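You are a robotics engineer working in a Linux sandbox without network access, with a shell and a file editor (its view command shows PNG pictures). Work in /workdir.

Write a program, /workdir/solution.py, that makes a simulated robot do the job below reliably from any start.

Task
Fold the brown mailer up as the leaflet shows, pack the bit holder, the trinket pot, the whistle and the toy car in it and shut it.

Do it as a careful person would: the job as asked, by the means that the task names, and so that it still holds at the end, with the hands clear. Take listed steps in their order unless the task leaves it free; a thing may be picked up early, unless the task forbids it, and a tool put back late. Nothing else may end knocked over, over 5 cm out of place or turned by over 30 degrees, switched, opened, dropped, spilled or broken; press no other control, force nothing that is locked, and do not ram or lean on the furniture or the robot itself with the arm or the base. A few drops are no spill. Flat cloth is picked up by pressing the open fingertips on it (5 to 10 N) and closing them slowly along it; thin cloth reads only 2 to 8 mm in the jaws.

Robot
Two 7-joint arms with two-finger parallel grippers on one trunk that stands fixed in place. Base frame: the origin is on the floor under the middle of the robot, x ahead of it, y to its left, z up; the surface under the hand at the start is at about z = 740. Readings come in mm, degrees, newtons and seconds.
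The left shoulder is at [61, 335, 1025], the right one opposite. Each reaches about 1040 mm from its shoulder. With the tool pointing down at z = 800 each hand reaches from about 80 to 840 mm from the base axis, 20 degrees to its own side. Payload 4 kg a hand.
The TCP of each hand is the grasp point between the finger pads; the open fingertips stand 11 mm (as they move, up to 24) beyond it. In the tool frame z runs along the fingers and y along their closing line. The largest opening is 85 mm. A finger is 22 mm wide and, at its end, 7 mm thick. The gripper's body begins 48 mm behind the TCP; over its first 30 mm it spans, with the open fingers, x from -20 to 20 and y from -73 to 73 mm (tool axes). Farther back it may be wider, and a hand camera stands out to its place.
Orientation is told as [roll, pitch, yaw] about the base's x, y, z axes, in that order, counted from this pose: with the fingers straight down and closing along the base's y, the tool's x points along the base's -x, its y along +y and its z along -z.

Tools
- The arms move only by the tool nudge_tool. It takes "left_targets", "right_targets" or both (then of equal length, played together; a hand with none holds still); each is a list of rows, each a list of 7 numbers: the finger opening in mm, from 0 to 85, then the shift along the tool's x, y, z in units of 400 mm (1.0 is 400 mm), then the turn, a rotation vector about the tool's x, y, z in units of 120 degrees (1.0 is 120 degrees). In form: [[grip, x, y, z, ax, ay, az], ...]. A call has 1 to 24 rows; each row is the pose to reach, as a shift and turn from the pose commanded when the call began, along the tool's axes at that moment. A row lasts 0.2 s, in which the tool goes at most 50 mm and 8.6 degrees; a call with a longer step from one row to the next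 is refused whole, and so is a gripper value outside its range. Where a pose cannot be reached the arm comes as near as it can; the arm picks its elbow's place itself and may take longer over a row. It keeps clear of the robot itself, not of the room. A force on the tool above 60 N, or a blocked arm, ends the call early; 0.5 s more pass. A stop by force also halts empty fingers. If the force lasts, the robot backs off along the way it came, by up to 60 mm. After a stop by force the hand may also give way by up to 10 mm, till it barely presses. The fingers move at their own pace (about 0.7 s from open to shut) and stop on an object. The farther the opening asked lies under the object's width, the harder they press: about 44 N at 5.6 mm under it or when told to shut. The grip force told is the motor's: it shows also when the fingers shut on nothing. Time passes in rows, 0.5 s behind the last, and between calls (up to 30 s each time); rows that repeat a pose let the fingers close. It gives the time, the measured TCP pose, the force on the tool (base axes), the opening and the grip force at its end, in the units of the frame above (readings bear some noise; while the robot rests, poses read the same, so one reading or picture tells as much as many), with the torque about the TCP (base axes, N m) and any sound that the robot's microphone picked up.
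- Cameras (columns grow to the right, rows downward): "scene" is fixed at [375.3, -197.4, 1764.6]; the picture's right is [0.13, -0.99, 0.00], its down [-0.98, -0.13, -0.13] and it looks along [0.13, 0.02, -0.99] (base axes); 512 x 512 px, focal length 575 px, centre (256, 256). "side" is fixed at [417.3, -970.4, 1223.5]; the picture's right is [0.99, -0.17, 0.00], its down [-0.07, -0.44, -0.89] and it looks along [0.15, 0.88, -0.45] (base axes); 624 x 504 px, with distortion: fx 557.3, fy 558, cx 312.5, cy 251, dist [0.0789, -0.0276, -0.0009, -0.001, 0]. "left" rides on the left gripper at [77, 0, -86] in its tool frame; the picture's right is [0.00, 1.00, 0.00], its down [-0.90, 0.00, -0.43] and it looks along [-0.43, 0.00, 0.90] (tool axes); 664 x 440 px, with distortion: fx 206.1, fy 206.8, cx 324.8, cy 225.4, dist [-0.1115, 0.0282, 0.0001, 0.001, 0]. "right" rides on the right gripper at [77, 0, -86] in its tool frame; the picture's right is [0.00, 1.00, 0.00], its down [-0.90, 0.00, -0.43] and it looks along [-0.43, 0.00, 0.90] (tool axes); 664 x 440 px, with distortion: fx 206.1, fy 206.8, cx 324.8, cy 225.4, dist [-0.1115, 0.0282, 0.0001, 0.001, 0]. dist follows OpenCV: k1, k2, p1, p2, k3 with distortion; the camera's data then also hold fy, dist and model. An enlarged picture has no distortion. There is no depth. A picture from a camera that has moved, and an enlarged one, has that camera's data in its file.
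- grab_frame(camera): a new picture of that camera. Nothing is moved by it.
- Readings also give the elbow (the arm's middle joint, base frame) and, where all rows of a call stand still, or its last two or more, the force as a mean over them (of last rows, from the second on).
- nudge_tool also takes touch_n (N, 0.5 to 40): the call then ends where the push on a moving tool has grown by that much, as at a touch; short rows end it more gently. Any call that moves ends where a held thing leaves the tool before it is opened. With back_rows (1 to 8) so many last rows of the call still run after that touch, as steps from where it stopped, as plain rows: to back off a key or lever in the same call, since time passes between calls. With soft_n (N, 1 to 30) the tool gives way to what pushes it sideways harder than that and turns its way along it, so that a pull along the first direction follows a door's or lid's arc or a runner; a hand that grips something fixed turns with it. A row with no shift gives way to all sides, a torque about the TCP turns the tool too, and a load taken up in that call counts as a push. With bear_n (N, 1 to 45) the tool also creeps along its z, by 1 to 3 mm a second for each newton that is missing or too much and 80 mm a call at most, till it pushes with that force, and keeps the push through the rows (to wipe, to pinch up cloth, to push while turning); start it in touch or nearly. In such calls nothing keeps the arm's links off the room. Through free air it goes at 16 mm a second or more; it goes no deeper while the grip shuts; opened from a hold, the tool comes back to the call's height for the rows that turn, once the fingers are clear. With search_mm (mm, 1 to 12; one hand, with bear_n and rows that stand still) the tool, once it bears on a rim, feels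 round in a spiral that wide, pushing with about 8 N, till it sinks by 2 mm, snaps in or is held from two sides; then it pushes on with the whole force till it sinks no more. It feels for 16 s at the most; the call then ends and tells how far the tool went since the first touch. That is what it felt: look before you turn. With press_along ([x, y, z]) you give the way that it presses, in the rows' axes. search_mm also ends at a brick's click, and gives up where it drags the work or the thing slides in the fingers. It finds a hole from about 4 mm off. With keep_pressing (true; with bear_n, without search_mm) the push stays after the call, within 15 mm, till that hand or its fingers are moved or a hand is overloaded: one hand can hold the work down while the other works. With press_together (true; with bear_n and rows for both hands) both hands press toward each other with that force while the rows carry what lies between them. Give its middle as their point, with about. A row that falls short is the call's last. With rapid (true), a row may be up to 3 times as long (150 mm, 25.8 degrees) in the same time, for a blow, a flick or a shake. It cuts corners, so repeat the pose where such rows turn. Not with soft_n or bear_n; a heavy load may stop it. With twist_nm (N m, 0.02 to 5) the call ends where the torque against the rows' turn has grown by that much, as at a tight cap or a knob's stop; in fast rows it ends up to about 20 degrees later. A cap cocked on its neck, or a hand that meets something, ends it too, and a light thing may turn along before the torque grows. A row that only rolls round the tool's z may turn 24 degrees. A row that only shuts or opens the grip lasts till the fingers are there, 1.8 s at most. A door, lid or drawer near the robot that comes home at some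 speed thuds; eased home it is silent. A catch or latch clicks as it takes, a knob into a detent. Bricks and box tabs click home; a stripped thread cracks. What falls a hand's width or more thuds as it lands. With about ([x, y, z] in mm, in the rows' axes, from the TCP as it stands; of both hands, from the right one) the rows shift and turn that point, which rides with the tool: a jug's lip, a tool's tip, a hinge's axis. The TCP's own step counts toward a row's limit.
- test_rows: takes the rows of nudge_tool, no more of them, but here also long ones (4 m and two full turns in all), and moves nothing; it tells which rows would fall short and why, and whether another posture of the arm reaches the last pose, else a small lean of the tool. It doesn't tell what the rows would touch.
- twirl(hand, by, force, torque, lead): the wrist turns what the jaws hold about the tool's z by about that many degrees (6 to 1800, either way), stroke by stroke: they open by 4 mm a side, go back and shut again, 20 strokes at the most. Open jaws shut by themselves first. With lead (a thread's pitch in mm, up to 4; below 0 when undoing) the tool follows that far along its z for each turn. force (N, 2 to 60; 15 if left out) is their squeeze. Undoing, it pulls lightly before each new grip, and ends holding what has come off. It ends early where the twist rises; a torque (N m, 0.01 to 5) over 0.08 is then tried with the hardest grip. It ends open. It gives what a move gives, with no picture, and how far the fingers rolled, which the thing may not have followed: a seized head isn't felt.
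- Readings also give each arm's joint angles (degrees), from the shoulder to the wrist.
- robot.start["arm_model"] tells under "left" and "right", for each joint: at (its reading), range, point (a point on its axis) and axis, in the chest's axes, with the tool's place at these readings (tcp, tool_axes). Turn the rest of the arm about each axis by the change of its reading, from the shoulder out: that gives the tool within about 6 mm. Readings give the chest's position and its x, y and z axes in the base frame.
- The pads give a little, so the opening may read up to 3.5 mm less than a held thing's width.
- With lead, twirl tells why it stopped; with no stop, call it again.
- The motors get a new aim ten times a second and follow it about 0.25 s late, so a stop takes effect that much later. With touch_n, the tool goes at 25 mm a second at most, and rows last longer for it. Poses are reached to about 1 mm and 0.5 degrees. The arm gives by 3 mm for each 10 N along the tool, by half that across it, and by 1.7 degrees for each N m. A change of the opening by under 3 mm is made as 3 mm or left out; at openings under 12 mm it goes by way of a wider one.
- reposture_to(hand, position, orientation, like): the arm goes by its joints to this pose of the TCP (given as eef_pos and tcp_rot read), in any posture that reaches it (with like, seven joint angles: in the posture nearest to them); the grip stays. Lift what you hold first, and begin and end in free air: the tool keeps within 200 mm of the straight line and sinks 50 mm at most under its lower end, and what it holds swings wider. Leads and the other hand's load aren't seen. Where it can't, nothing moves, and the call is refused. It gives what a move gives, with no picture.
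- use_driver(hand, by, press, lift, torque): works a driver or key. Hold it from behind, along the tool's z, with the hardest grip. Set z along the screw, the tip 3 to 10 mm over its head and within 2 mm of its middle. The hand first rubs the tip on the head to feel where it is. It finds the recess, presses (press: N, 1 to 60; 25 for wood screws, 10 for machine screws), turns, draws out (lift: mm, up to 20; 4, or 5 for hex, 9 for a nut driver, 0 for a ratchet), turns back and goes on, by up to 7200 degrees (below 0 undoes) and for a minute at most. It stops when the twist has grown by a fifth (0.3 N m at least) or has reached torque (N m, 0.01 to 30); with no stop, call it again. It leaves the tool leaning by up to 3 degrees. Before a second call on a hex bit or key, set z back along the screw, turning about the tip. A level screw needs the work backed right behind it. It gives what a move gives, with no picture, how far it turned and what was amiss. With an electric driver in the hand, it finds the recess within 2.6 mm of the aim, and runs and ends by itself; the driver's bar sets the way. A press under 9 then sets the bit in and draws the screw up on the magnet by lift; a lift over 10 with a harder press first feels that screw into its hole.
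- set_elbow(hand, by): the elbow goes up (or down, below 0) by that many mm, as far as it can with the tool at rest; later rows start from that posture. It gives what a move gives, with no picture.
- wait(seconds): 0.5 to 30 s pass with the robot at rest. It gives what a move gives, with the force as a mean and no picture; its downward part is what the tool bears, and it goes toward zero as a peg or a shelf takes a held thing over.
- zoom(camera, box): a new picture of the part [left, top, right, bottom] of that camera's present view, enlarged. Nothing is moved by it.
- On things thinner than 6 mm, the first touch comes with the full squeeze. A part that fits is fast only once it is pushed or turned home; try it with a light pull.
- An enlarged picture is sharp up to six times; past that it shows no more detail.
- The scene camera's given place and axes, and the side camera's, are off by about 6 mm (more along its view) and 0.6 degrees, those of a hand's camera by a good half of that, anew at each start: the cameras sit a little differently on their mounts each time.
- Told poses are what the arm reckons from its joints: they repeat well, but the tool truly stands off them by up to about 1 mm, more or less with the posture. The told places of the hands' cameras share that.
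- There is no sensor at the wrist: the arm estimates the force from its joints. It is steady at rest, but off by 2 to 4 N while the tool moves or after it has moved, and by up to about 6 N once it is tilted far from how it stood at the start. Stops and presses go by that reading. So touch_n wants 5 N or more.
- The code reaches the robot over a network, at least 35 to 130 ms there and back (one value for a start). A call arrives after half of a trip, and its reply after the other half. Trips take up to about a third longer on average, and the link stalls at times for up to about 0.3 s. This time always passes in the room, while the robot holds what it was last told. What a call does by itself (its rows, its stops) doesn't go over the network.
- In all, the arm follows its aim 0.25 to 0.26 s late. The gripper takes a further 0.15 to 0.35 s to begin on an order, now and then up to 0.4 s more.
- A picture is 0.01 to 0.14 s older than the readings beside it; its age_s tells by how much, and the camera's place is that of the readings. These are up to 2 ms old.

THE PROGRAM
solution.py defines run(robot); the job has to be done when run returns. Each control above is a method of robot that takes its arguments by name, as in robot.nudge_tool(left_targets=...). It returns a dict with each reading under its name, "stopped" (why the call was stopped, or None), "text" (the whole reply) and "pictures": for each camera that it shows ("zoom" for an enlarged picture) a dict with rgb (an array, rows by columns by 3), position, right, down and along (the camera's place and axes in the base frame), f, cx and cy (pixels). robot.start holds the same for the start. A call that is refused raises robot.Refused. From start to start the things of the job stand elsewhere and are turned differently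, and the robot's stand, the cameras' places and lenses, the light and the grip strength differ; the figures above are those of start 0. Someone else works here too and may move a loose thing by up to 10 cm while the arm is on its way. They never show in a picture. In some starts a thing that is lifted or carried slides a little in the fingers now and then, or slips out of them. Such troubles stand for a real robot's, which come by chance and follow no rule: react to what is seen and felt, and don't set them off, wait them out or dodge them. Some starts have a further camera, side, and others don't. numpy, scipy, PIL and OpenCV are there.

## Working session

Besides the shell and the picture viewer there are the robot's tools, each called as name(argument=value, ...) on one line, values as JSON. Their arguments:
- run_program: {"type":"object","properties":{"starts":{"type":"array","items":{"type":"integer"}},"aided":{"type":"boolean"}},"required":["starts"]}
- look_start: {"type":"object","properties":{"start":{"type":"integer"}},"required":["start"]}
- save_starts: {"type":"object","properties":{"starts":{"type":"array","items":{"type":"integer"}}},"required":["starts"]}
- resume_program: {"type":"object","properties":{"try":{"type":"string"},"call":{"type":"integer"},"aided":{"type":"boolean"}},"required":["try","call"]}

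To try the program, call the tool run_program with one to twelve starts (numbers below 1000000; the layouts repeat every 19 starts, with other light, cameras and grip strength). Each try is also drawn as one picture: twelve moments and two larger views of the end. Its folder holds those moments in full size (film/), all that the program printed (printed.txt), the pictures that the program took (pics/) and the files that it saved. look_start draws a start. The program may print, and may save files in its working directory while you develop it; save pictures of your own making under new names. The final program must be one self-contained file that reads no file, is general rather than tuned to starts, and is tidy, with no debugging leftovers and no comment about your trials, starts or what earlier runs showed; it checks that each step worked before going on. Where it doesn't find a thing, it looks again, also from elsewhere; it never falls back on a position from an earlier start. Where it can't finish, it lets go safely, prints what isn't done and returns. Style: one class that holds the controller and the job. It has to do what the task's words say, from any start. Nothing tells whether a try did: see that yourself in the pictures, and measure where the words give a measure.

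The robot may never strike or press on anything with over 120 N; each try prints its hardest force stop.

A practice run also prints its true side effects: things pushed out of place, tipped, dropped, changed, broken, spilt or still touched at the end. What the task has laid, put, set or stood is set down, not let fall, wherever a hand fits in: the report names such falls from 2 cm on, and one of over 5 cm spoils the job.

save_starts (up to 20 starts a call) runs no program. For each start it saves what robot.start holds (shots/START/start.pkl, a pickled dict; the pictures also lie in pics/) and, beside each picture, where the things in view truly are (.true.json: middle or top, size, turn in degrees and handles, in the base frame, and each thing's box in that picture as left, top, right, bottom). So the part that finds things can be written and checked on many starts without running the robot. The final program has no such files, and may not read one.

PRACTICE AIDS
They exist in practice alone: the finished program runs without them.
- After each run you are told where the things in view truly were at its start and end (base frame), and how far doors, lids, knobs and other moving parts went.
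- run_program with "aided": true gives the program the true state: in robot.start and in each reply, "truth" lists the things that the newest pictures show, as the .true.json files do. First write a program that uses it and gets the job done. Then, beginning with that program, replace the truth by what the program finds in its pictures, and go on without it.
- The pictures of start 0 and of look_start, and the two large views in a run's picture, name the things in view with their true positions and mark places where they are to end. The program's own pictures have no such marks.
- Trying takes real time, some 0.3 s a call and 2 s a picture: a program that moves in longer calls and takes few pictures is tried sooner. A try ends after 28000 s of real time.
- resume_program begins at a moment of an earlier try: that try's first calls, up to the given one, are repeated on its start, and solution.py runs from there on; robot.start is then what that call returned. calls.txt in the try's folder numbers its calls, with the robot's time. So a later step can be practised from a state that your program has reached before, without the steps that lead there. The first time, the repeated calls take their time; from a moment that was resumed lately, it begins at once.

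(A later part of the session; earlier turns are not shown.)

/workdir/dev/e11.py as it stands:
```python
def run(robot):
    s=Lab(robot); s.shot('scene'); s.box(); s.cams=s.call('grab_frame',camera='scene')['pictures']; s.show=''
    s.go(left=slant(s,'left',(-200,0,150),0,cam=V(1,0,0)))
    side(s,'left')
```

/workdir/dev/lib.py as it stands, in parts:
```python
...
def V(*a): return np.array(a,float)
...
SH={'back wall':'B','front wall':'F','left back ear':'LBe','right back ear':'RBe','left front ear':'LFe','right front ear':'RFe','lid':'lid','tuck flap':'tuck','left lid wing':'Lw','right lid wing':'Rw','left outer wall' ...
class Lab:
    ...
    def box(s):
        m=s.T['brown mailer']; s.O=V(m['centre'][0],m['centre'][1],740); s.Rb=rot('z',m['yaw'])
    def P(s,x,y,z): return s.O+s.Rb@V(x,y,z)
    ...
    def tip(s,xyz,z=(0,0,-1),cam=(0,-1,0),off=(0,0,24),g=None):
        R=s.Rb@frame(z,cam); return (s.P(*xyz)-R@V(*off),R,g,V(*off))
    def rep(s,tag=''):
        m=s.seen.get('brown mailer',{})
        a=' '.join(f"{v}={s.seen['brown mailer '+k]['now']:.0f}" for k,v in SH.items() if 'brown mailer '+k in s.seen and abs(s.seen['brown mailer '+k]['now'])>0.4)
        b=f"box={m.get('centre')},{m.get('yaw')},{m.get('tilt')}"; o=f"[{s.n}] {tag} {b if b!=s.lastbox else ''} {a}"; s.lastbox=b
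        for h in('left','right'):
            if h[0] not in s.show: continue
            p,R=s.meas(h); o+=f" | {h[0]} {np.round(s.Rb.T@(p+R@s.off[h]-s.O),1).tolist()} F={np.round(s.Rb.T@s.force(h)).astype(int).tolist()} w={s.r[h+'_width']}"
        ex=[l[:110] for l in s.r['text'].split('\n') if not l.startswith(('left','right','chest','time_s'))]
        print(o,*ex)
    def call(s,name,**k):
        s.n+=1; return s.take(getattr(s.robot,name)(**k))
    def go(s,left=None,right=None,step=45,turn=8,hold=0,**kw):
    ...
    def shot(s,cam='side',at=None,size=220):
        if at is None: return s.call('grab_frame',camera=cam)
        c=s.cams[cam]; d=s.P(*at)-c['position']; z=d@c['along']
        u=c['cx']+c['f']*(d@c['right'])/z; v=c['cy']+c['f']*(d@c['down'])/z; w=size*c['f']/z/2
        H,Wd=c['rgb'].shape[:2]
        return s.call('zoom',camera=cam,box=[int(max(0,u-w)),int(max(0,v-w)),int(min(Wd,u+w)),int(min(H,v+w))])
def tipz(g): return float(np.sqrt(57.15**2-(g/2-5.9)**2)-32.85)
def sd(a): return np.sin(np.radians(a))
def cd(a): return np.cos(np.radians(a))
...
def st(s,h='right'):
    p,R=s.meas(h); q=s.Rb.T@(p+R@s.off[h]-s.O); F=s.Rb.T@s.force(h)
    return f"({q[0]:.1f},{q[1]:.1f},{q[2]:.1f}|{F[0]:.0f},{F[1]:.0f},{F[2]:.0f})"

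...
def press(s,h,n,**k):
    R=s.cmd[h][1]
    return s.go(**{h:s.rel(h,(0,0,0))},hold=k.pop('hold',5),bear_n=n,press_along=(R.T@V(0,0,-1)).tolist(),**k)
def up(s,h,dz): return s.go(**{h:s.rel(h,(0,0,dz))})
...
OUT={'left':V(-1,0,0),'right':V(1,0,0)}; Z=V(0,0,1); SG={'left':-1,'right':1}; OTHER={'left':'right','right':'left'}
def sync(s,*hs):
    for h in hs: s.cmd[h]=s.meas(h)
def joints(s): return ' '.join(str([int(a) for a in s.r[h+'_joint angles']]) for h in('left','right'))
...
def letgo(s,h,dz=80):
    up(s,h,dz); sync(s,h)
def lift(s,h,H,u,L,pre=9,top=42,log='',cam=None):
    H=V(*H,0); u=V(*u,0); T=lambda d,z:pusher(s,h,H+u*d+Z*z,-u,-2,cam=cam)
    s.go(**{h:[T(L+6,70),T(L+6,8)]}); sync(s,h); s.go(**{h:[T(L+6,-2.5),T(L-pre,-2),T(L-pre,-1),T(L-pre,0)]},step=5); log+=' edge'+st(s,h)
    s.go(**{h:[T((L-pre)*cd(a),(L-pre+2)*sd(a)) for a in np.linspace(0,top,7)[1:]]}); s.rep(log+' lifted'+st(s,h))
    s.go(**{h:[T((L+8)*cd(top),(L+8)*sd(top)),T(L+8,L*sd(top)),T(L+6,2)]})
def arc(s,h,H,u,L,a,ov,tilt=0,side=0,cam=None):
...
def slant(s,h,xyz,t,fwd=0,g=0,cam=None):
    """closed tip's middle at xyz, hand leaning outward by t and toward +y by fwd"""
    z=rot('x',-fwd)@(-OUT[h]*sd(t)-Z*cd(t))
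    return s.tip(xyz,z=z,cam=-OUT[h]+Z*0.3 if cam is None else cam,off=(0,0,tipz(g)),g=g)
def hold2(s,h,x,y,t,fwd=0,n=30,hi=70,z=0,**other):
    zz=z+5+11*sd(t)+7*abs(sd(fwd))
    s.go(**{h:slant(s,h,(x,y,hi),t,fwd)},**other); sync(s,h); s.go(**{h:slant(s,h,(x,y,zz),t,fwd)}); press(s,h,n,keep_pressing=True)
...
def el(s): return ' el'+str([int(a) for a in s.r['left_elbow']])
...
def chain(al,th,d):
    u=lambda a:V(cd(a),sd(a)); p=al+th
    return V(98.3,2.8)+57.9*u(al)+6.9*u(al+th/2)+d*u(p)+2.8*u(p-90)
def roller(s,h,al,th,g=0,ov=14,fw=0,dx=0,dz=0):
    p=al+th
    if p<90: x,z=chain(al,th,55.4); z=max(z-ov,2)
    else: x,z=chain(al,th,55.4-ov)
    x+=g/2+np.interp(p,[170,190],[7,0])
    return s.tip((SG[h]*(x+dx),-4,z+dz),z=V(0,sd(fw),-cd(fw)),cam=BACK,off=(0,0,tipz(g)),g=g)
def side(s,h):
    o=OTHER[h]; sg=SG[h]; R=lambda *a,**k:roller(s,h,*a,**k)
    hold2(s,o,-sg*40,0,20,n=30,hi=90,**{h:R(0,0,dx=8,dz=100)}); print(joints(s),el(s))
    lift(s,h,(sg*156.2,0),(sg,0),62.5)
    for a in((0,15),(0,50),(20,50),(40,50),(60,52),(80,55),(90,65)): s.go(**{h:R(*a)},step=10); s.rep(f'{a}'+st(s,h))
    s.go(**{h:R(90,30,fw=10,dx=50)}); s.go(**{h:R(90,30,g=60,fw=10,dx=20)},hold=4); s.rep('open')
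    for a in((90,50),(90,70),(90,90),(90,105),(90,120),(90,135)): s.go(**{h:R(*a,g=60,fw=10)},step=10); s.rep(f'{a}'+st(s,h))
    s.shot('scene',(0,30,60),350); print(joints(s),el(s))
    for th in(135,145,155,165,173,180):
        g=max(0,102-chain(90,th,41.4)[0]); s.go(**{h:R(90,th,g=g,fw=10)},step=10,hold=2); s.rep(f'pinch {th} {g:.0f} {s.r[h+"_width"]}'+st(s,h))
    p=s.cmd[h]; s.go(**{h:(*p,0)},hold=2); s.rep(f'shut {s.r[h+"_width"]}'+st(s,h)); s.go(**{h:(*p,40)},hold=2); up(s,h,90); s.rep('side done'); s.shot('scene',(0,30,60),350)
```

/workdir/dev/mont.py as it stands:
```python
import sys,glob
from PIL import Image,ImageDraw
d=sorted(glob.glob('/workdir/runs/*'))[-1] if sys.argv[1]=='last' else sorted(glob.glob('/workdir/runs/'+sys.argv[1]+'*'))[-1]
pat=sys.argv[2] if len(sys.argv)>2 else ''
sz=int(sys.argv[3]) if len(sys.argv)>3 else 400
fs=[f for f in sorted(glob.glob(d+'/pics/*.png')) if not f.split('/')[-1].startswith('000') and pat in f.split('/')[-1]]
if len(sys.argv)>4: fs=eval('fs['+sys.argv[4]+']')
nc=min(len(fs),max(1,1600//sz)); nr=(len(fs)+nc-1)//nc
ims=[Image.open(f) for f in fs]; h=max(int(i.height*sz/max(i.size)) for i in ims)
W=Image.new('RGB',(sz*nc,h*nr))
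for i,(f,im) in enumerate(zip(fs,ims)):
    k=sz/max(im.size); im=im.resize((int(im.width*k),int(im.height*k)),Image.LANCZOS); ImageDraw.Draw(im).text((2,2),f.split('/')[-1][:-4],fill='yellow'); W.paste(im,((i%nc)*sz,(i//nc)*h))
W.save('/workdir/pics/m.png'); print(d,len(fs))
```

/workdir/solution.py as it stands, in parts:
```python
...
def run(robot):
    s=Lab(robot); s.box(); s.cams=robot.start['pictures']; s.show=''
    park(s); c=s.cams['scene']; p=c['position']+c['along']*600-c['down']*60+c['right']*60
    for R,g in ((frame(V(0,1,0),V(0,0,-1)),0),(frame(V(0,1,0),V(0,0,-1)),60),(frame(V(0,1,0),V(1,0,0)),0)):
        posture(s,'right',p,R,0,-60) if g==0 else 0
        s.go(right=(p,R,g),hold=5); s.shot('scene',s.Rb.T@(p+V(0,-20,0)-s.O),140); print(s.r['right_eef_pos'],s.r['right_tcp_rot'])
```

View /workdir/pics/m.png

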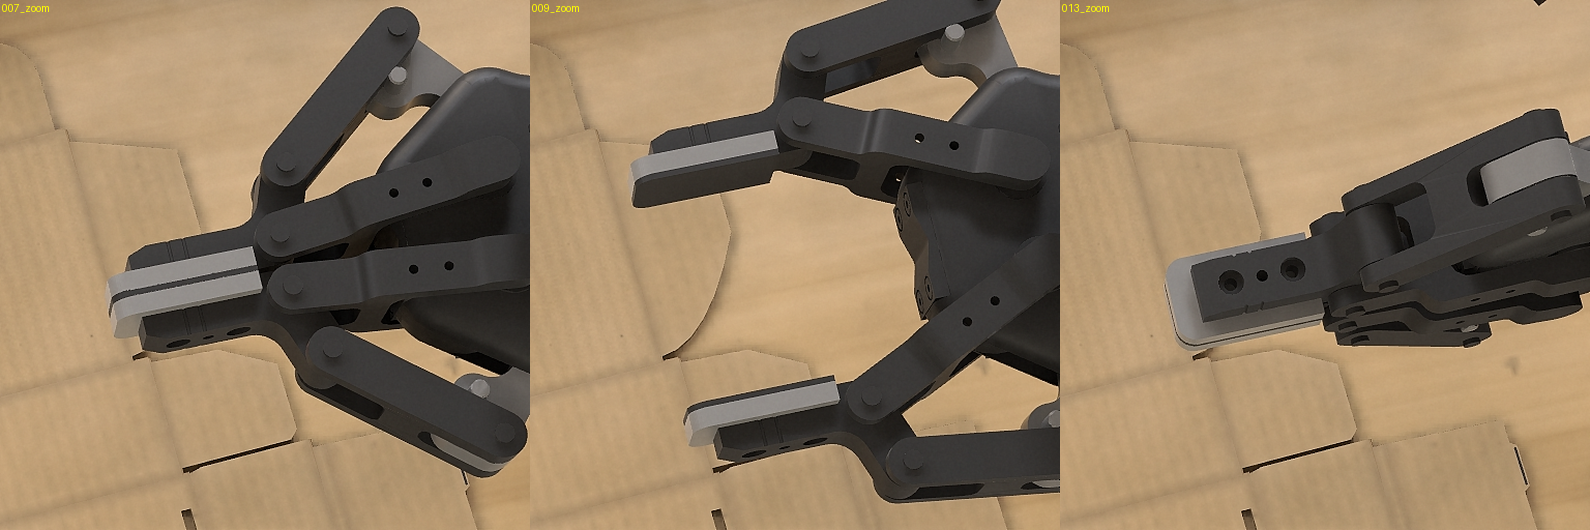

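```bash
cd /workdir
cat >> dev/lib.py <<'E'
def raiser(s,h,al,th,ov=20,dx=0,dz=0,fw=0):
    if al+th<90: x,z=chain(al,th,55.4); z=max(z-ov,4.5)
    else: x,z=chain(al,th,55.4-ov)
    return slant(s,h,(SG[h]*(x+9+dx),-4,z+dz),25,-fw,cam=BACK)
def side(s,h):
    o=OTHER[h]; sg=SG[h]; R=lambda *a,**k:roller(s,h,*a,**k); U=lambda *a,**k:raiser(s,h,*a,**k)
    hold2(s,o,-sg*40,0,20,n=30,hi=90,**{h:R(0,0,dx=8,dz=100)}); print(joints(s),el(s))
    lift(s,h,(sg*156.2,0),(sg,0),62.5,top=48,under=False)
    s.go(**{h:[U(0,15,dx=6,dz=40),U(0,15,dx=6)]})
    for a in((0,25),(0,38),(0,50),(10,50),(20,50),(40,50),(60,52),(80,55),(90,65)): s.go(**{h:U(*a)},step=10); s.rep(f'{a}'+st(s,h))
    s.go(**{h:U(70,25,dx=20)}); s.go(**{h:R(70,25,g=60,fw=10,dx=25)},hold=2); s.rep('open')
    for a in((70,30),(90,50),(90,70),(90,90),(90,105),(90,120),(90,135)): s.go(**{h:R(*a,g=60,fw=10)},step=10); s.rep(f'{a}'+st(s,h))
    s.shot('scene',(0,30,60),350); print(joints(s),el(s))
    for th in(135,145,155,165,173,180):
        g=max(0,102-chain(90,th,41.4)[0]); s.go(**{h:R(90,th,g=g,fw=10)},step=10,hold=2); s.rep(f'pinch {th} {g:.0f} {s.r[h+"_width"]}'+st(s,h))
    p=s.cmd[h]; s.go(**{h:(*p,0)},hold=2); s.rep(f'shut {s.r[h+"_width"]}'+st(s,h)); s.go(**{h:(*p,40)},hold=2); up(s,h,90); s.rep('side done'); s.shot('scene',(0,30,60),350)
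def rep(s,tag=''):
    m=s.seen.get('brown mailer',{}); old=getattr(s,'old',{}); now={v:round(s.seen['brown mailer '+k]['now']) for k,v in SH.items() if 'brown mailer '+k in s.seen}
    a=' '.join(f'{k}={v}' for k,v in now.items() if v!=old.get(k,0)); s.old={**old,**now}
    b=f"box={m.get('centre')},{m.get('yaw')},{m.get('tilt')}"; o=f"[{s.n}] {tag} {b if b!=s.lastbox else ''} {a}"; s.lastbox=b
    print(o,*[l[:110] for l in s.r['text'].split('\n') if not l.startswith(('left','right','chest','time_s'))])
Lab.rep=rep
E
python3 - <<'E'
s=open('/workdir/dev/lib.py').read()
s=s.replace("def lift(s,h,H,u,L,pre=9,top=42,log='',cam=None):","def lift(s,h,H,u,L,pre=9,top=42,log='',cam=None,under=True):").replace("T(L+8,L*sd(top)),T(L+6,2)]})","T(L+8,L*sd(top))]+[T(L+6,2)]*under})")
open('/workdir/dev/lib.py','w').write(s)
E
cat dev/lib.py dev/e11.py > solution.py
```

```text
(no output)
```

resume_program(try="032_start11", call=72, aided=true)

```text
start 11: the program ran to its end; ended at 232 s after 45 calls; force stops 0; side effects: order box is still touched; picture: runs/035_start11/film.png
truly, at the start (base frame, mm): brown mailer middle [428.0, -128.0, 741.0], turned -88.0 degrees; bit holder middle [482.0, 169.0, 753.0], turned -90.0 degrees; brown mailer inside top [432.0, -128.0, 743.0], turned -88.0 degrees; trinket pot middle [580.0, 148.0, 753.0], turned -83.0 degrees; whistle middle [531.0, 188.0, 752.0], turned -98.0 degrees; toy car middle [641.0, 170.0, 754.0], turned -87.0 degrees; order tray middle [556.0, 170.0, 746.0], turned -93.0 degrees; brown mailer right back ear middle [522.0, -246.0, 741.0], turned to 0.0 degrees (shut 90.0, open 0.0); brown mailer right outer wall middle [433.0, -255.0, 741.0], turned to 0.0 degrees (shut 90.0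, open 0.0); brown mailer right wall top middle [435.0, -287.0, 741.0], turned to 0.0 degrees (shut 90.0, open 0.0); brown mailer back wall middle [518.0, -124.0, 741.0], turned to -0.0 degrees (shut 90.0, open 0.0); brown mailer right inner wall middle [436.0, -319.0, 741.0], turned to 0.0 degrees (shut 90.0, open 0.0); brown mailer right lid wing middle [613.0, -228.0, 741.0], turned to 0.0 degrees (shut 90.0, open 0.0); brown mailer left inner wall middle [419.0, 64.0, 741.0], turned to 0.0 degrees (shut 90.0, open 0.0); brown mailer lid middle [607.0, -120.0, 741.0], turned to -0.0 degrees (shut 90.0, open 0.0); brown mailer right front ear middle [344.0, -254.0, 741.0], turned to 0.0 degrees (shut 90.0, open 0.0)
truly, at the end (base frame, mm): brown mailer middle [522.0, -168.0, 741.0], turned -83.0 degrees; bit holder middle [482.0, 169.0, 753.0], turned -90.0 degrees; brown mailer inside top [526.0, -167.0, 743.0], turned -83.0 degrees; trinket pot middle [580.0, 148.0, 753.0], turned -83.0 degrees; whistle middle [531.0, 188.0, 752.0], turned -98.0 degrees; toy car middle [641.0, 170.0, 754.0], turned -87.0 degrees; brown mailer left inner wall middle [507.0, -43.0, 817.0], turned to 64.7 degrees (shut 90.0, open 0.0); brown mailer right back ear middle [578.0, -264.0, 775.0], turned to 73.6 degrees (shut 90.0, open 0.0); brown mailer right front ear middle [491.0, -274.0, 775.0], turned to 74.9 degrees (shut 90.0, open 0.0); brown mailer right outer wall middle [537.0, -294.0, 742.0], turned to 0.2 degrees (shut 90.0, open 0.0); brown mailer back wall middle [591.0, -159.0, 770.0], turned to 73.9 degrees (shut 90.0, open 0.0); brown mailer front wall middle [453.0, -176.0, 769.0], turned to 74.1 degrees (shut 90.0, open 0.0); brown mailer left wall top middle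 [506.0, -31.0, 789.0], turned to 4.6 degrees (shut 90.0, open 0.0); brown mailer left front ear middle [467.0, -72.0, 775.0], turned to 75.6 degrees (shut 90.0, open 0.0); brown mailer left back ear middle [553.0, -61.0, 775.0], turned to 74.2 degrees (shut 90.0, open 0.0); brown mailer left outer wall middle [508.0, -52.0, 764.0], turned to 50.3 degrees (shut 90.0, open 0.0)
truly, parts that move: brown mailer right back ear turns from 90 (shut) to 0 (open) degrees: 0 at the start, 0 to 73.6 on the way, 73.6 at the end; brown mailer right outer wall turns from 90 (shut) to 0 (open) degrees: 0 at the start, 0 to 0.2 on the way, 0.2 at the end; brown mailer right wall top turns from 90 (shut) to 0 (open) degrees: 0 at the start, 0 to 0 on the way, 0 at the end; brown mailer back wall turns from 90 (shut) to 0 (open) degrees: -0 at the start, -0 to 73.9 on the way, 73.9 at the end; brown mailer right inner wall turns from 90 (shut) to 0 (open) degrees: 0 at the start, 0 to 0 on the way, -0 at the end; brown mailer right lid wing turns from 90 (shut) to 0 (open) degrees: 0 at the start, 0 to 1.1 on the way, 1.1 at the end; brown mailer left inner wall turns from 90 (shut) to 0 (open) degrees: 0 at the start, 0 to 110.6 on the way, 64.7 at the end; brown mailer lid turns from 90 (shut) to 0 (open) degrees: -0 at the start, -14.2 to -0 on the way, -14.2 at the end
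[57, 42, 42, 90, -31, 60, -12] [-17, 50, -29, 98, 4, 37, 90]  el[221, 95, 1334]
[9]  edge(-217.0,1.0,-0.0|-11,-1,2) lifted(-197.7,0.7,43.1|-10,-2,5) box=[522.0, -170.0, 741.0],-83.0,0 B=72 F=74 LBe=71 RBe=74 RFe=75 Lt=13 Li=35
[12] (0, 25)(-223.0,-4.1,5.6|-3,-2,-0)  Lt=-1 Li=12
[13] (0, 38)(-219.3,-3.8,16.8|-6,-1,-1)  LFe=76 Lt=3 Li=19
[14] (0, 50)(-212.6,-3.7,26.7|-7,-3,1)  Lt=7 Li=27
[15] (10, 50)(-201.5,-4.0,43.9|-4,-1,-0)  Lo=5 Lt=12 Li=34
[16] (20, 50)(-188.5,-3.7,59.2|-6,-2,-0)  Lo=12 Lt=14 Li=39
[17] (40, 50)(-157.5,-4.0,81.7|-4,-0,-0)  Lo=29 Li=50
[18] (60, 52)(-125.5,-3.9,94.5|-4,-1,1)  Lo=48 Lt=13 Li=53
[19] (80, 55)(-92.1,-3.8,93.5|-3,-2,1)  B=68 F=72 LBe=78 LFe=80 Lo=65 Li=59
[20] (90, 65)(-72.2,-3.6,84.4|-3,-1,2)  LBe=83 LFe=84 Lo=76 Li=67
[22] open  LFe=76 Lo=49 Lt=3 Li=38
[23] (70, 30)(-150.3,-4.3,105.4|-2,-0,0)  LBe=74 LFe=77 Lo=58 Lt=6 Li=48
[24] (90, 50)(-102.0,-3.8,95.8|-4,-1,0)  B=67 LBe=86 LFe=86 Lo=81 Lt=9 Li=56
[25] (90, 70)(-92.7,-3.6,83.4|-0,1,2)  LBe=87 LFe=87 Lo=84 Lt=12 Li=68
[26] (90, 90)(-84.5,-4.0,68.7|-2,-1,2)  LBe=89 LFe=89 Lo=88 Li=80
[27] (90, 105)(-81.7,-3.7,57.3|-1,-1,2)  LBe=93 LFe=93 Lo=91 Li=92
[28] (90, 120)(-81.1,-3.8,51.6|1,0,10)  B=68 LBe=92 LFe=92 Lt=10 Li=98
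[29] (90, 135)(-80.8,-3.0,48.8|4,-1,15)  LBe=89 LFe=90 Lo=90 Li=101
[64, 52, 34, 78, -26, 49, -34] [-17, 50, -29, 98, 5, 36, 90]  el[209, 28, 1277]
[31] pinch 135 41 46.1(-75.7,-3.5,49.2|-2,-3,17)  LBe=92 LFe=92 Lo=91 Lt=8 Li=103
[32] pinch 145 36 44.8(-76.3,-3.3,48.7|-2,-3,23)  B=69 LBe=91 Li=105
[33] pinch 155 30 44.5(-77.1,-3.2,47.6|1,-4,28)  LBe=90 LFe=90 Lo=90 Lt=7 Li=106
[34] pinch 165 24 44.2(-77.4,-3.0,45.9|3,-6,31)  B=70 Lt=8 Li=107
[35] pinch 173 18 44.2(-77.6,-3.1,45.0|6,-4,31)  Lt=10
[36] pinch 180 13 43.2(-77.8,-2.9,43.5|8,-5,30)  B=71 Lt=11 Li=108
[37] shut 42.9(-78.2,-3.0,42.6|9,-4,30)  
[44] side done box=[522.0, -168.0, 741.0],-83.0,0 B=74 F=74 LBe=74 LFe=76 Lo=50 Lt=5 Li=65
```

```bash
cd /workdir && python3 dev/mont.py last 'zoom' 500
```

```text
/workdir/runs/035_start11 2
```

View /workdir/pics/m.png

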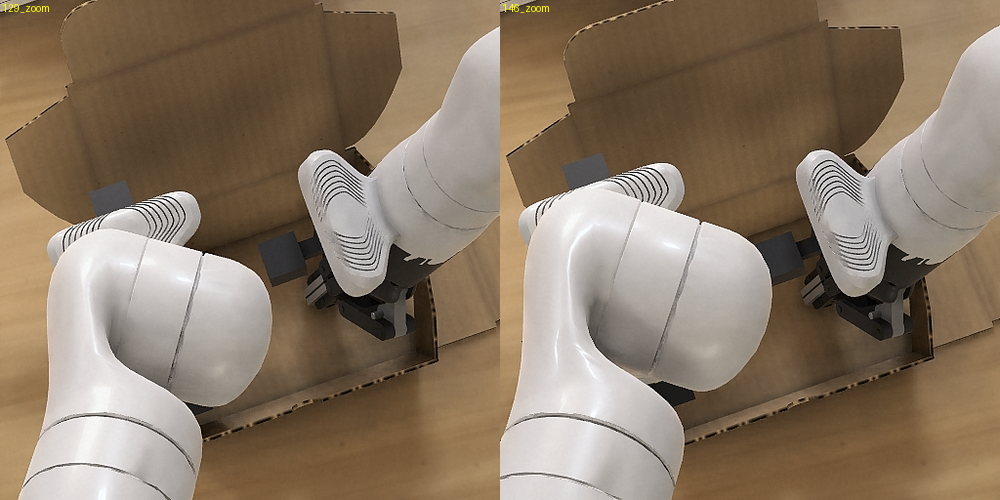

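```bash
cd /workdir
cat >> dev/lib.py <<'E'
def earpress(s,h,**other):
    def E(th,dz):
        y=61.4+53*cd(th)-33*sd(th); z=2.8+53*sd(th)+35*cd(th); g=min(85,2*y-7)
        return s.tip((SG[h]*104,0,z+dz),cam=-OUT[h],off=(0,0,tipz(g)),g=g)
    s.go(**{h:E(73,50)},**other); sync(s,h); s.go(**{h:E(73,5)})
    for th,dz in((73,-2),(79,-3),(85,-3),(91,-3)): s.go(**{h:E(th,dz)},hold=1); s.rep(f'earpress {th}'+st(s,h))
    press(s,h,20,keep_pressing=True); s.rep('pressed'+st(s,h))
def raise_side(s,h):
    o=OTHER[h]; sg=SG[h]; R=lambda *a,**k:roller(s,h,*a,**k); U=lambda *a,**k:raiser(s,h,*a,**k)
    hold2(s,o,-sg*40,0,20,n=30,hi=90,**{h:R(0,0,dx=8,dz=100)}); print(joints(s),el(s))
    lift(s,h,(sg*156.2,0),(sg,0),62.5,top=48,under=False)
    s.go(**{h:[U(0,15,dx=6,dz=40),U(0,15,dx=6)]})
    s.go(**{h:[U(*a) for a in((0,25),(0,38),(0,50),(10,50),(20,50),(40,50),(60,52),(80,55),(90,65),(92,80),(92,95))]},step=10); s.rep('raised'+st(s,h))
    s.go(**{h:[U(90,65,dz=5),U(70,45,dz=25),U(70,45,dz=45)]}); s.go(**{h:R(60,50,g=60,fw=10,dx=15,dz=25)},hold=2); s.rep('open')
def roll(s,h):
    R=lambda *a,**k:roller(s,h,*a,**k)
    for a in((60,60),(75,70),(90,80),(90,105),(90,120),(90,135)): s.go(**{h:R(*a,g=60,fw=10)},step=10); s.rep(f'{a}'+st(s,h))
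    print(joints(s),el(s)); s.shot(OTHER[h])
    for th in(135,145,155,165,173,180):
        g=max(0,102-chain(90,th,41.4)[0]); s.go(**{h:R(90,th,g=g,fw=10)},step=10,hold=2); s.rep(f'pinch {th} {g:.0f} {s.r[h+"_width"]}'+st(s,h))
    p=s.cmd[h]; s.go(**{h:(*p,0)},hold=2); s.rep(f'shut {s.r[h+"_width"]}'+st(s,h)); s.go(**{h:(*p,40)},hold=2); up(s,h,90); s.rep('side done'); s.shot(OTHER[h])
E
cat > dev/e11.py <<'E'
def run(robot):
    s=Lab(robot); s.shot('scene'); s.box(); s.cams=s.call('grab_frame',camera='scene')['pictures']; s.show=''
    s.go(left=slant(s,'left',(-200,0,150),0,cam=V(1,0,0)))
    raise_side(s,'left'); letgo(s,'right',100); s.box(); earpress(s,'right'); roll(s,'left'); letgo(s,'right'); s.rep('free'); s.shot('right')
E
cat dev/lib.py dev/e11.py > solution.py
```

```text
(no output)
```

resume_program(try="032_start11", call=72, aided=true)

```text
start 11: the program ran to its end; ended at 239 s after 43 calls; force stops 0; side effects: none; picture: runs/036_start11/film.png
truly, at the start (base frame, mm): brown mailer middle [428.0, -128.0, 741.0], turned -88.0 degrees; bit holder middle [482.0, 169.0, 753.0], turned -90.0 degrees; brown mailer inside top [432.0, -128.0, 743.0], turned -88.0 degrees; trinket pot middle [580.0, 148.0, 753.0], turned -83.0 degrees; whistle middle [531.0, 188.0, 752.0], turned -98.0 degrees; toy car middle [641.0, 170.0, 754.0], turned -87.0 degrees; order tray middle [556.0, 170.0, 746.0], turned -93.0 degrees; brown mailer right back ear middle [522.0, -246.0, 741.0], turned to 0.0 degrees (shut 90.0, open 0.0); brown mailer right outer wall middle [433.0, -255.0, 741.0], turned to 0.0 degrees (shut 90.0, open 0.0); brown mailer right wall top middle [435.0, -287.0, 741.0], turned to 0.0 degrees (shut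 90.0, open 0.0); brown mailer back wall middle [518.0, -124.0, 741.0], turned to -0.0 degrees (shut 90.0, open 0.0); brown mailer right inner wall middle [436.0, -319.0, 741.0], turned to 0.0 degrees (shut 90.0, open 0.0); brown mailer right lid wing middle [613.0, -228.0, 741.0], turned to 0.0 degrees (shut 90.0, open 0.0); brown mailer left inner wall middle [419.0, 64.0, 741.0], turned to 0.0 degrees (shut 90.0, open 0.0); brown mailer lid middle [607.0, -120.0, 741.0], turned to -0.0 degrees (shut 90.0, open 0.0); brown mailer right front ear middle [344.0, -254.0, 741.0], turned to 0.0 degrees (shut 90.0, open 0.0)
truly, at the end (base frame, mm): brown mailer middle [519.0, -170.0, 741.0], turned -84.0 degrees; bit holder middle [482.0, 169.0, 753.0], turned -90.0 degrees; brown mailer inside top [523.0, -170.0, 743.0], turned -84.0 degrees; trinket pot middle [580.0, 148.0, 753.0], turned -83.0 degrees; whistle middle [531.0, 188.0, 752.0], turned -98.0 degrees; toy car middle [641.0, 170.0, 754.0], turned -87.0 degrees; brown mailer right lid wing middle [637.0, -267.0, 851.0], turned to 1.0 degrees (shut 90.0, open 0.0); brown mailer left front ear middle [467.0, -74.0, 774.0], turned to 75.6 degrees (shut 90.0, open 0.0); brown mailer left back ear middle [552.0, -62.0, 775.0], turned to 69.4 degrees (shut 90.0, open 0.0); brown mailer right back ear middle [574.0, -268.0, 775.0], turned to 72.3 degrees (shut 90.0, open 0.0); brown mailer left lid wing middle [615.0, -51.0, 851.0], turned to 0.3 degrees (shut 90.0, open 0.0); brown mailer right front ear middle [488.0, -277.0, 774.0], turned to 73.9 degrees (shut 90.0, open 0.0); brown mailer left inner wall middle [501.0, 7.0, 777.0], turned to 44.1 degrees (shut 90.0, open 0.0); brown mailer left outer wall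 middle [506.0, -44.0, 747.0], turned to 10.6 degrees (shut 90.0, open 0.0); brown mailer left wall top middle [503.0, -12.0, 753.0], turned to 0.8 degrees (shut 90.0, open 0.0); brown mailer right outer wall middle [533.0, -297.0, 742.0], turned to 0.0 degrees (shut 90.0, open 0.0)
truly, parts that move: brown mailer right back ear turns from 90 (shut) to 0 (open) degrees: 0 at the start, 0 to 73.6 on the way, 72.3 at the end; brown mailer right outer wall turns from 90 (shut) to 0 (open) degrees: 0 at the start, 0 to 0 on the way, 0 at the end; brown mailer right wall top turns from 90 (shut) to 0 (open) degrees: 0 at the start, 0 to 0.1 on the way, 0 at the end; brown mailer back wall turns from 90 (shut) to 0 (open) degrees: -0 at the start, -0 to 92.3 on the way, 92.3 at the end; brown mailer right inner wall turns from 90 (shut) to 0 (open) degrees: 0 at the start, 0 to 0 on the way, -0 at the end; brown mailer right lid wing turns from 90 (shut) to 0 (open) degrees: 0 at the start, -4 to 1.1 on the way, 1 at the end; brown mailer left inner wall turns from 90 (shut) to 0 (open) degrees: 0 at the start, 0 to 91.2 on the way, 44.1 at the end; brown mailer lid turns from 90 (shut) to 0 (open) degrees: -0 at the start, -14.2 to -0 on the way, -14.2 at the end
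[57, 41, 42, 90, -31, 60, -12] [-17, 50, -29, 98, 4, 36, 90]  el[221, 96, 1335]
[9]  edge(-216.9,1.8,-0.3|-12,-0,4) lifted(-197.6,1.7,42.6|-10,-1,4) box=[522.0, -170.0, 741.0],-83.0,0 B=72 F=74 LBe=71 RBe=74 RFe=75 Lt=13 Li=36
[13] raised(-63.1,-3.3,66.3|-1,-3,6)  B=68 F=72 LBe=87 LFe=86 Lo=80 Lt=11 Li=91
[15] open  LFe=76 Lo=37 Lt=1 Li=45
[19] earpress 73(103.8,0.2,62.1|-1,1,1)  Rw=1
[20] earpress 79(103.7,0.6,60.2|0,-1,4)  RBe=73
[21] earpress 85(104.3,0.0,57.6|-1,1,5)  RBe=72
[22] earpress 91(104.1,0.5,54.9|-1,3,5)  B=85 Li=44
[23] pressed(104.1,5.2,44.8|1,4,16) box=[522.0, -170.0, 742.0],-83.0,0 B=92 F=86 RFe=74 Rw=-1
[24] (60, 60)(-146.1,-3.6,97.1|-2,-1,-1)  LBe=70
[25] (75, 70)(-115.5,-4.1,90.6|-2,-1,-2)  Rw=-2 Lo=0
[26] (90, 80)(-90.7,-3.6,75.5|-2,-0,-0)  
[27] (90, 105)(-81.4,-3.3,56.3|-2,0,1)  
[28] (90, 120)(-85.3,-3.1,45.4|-1,0,1)  
[29] (90, 135)(-91.2,-3.6,35.3|-1,-0,-0)  
[64, 53, 33, 78, -25, 48, -35] [-5, 41, -19, 98, 19, 41, 73]  el[212, 25, 1272]
[31] pinch 135 41 41.6(-82.0,-3.3,35.7|-2,0,-0)  F=87 LFe=83
[32] pinch 145 36 36.8(-84.1,-3.2,30.2|-0,1,-1)  Rw=-3
[33] pinch 155 30 30.7(-86.5,-3.3,25.3|-2,-0,1)  LFe=84
[34] pinch 165 24 24.0(-90.5,-3.6,21.7|0,-0,0)  
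[35] pinch 173 18 18.9(-92.5,-3.0,19.8|1,-1,0)  
[36] pinch 180 13 14.1(-95.1,-3.8,19.1|1,0,-1)  
[37] shut 2.9(-95.3,-3.9,19.1|1,1,-1)  LFe=89
[39] side done  LBe=69 LFe=76 Rw=-4
[42] free box=[519.0, -170.0, 741.0],-84.0,0 Rw=1 Lo=11
```

```bash
cd /workdir && python3 dev/mont.py last 'right' 530
```

```text
/workdir/runs/036_start11 3
```

View /workdir/pics/m.png

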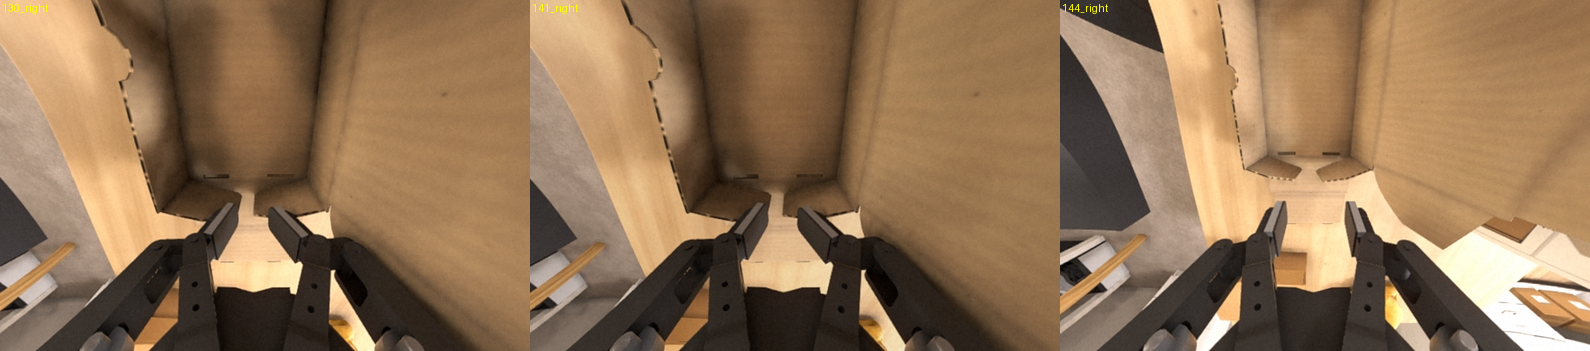

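```bash
cd /workdir; ls; wc -l dev/*.py
```

```text
dev
pics
runs
shots
solution.py
start0
   17 dev/e1.py
    8 dev/e10.py
    4 dev/e11.py
   26 dev/e2.py
   22 dev/e3.py
   24 dev/e4.py
   19 dev/e5.py
   14 dev/e6.py
   16 dev/e7.py
   14 dev/e8.py
    6 dev/e9.py
   46 dev/fake.py
   27 dev/fk.py
  283 dev/lib.py
   13 dev/mont.py
   16 dev/top.py
  555 total
```

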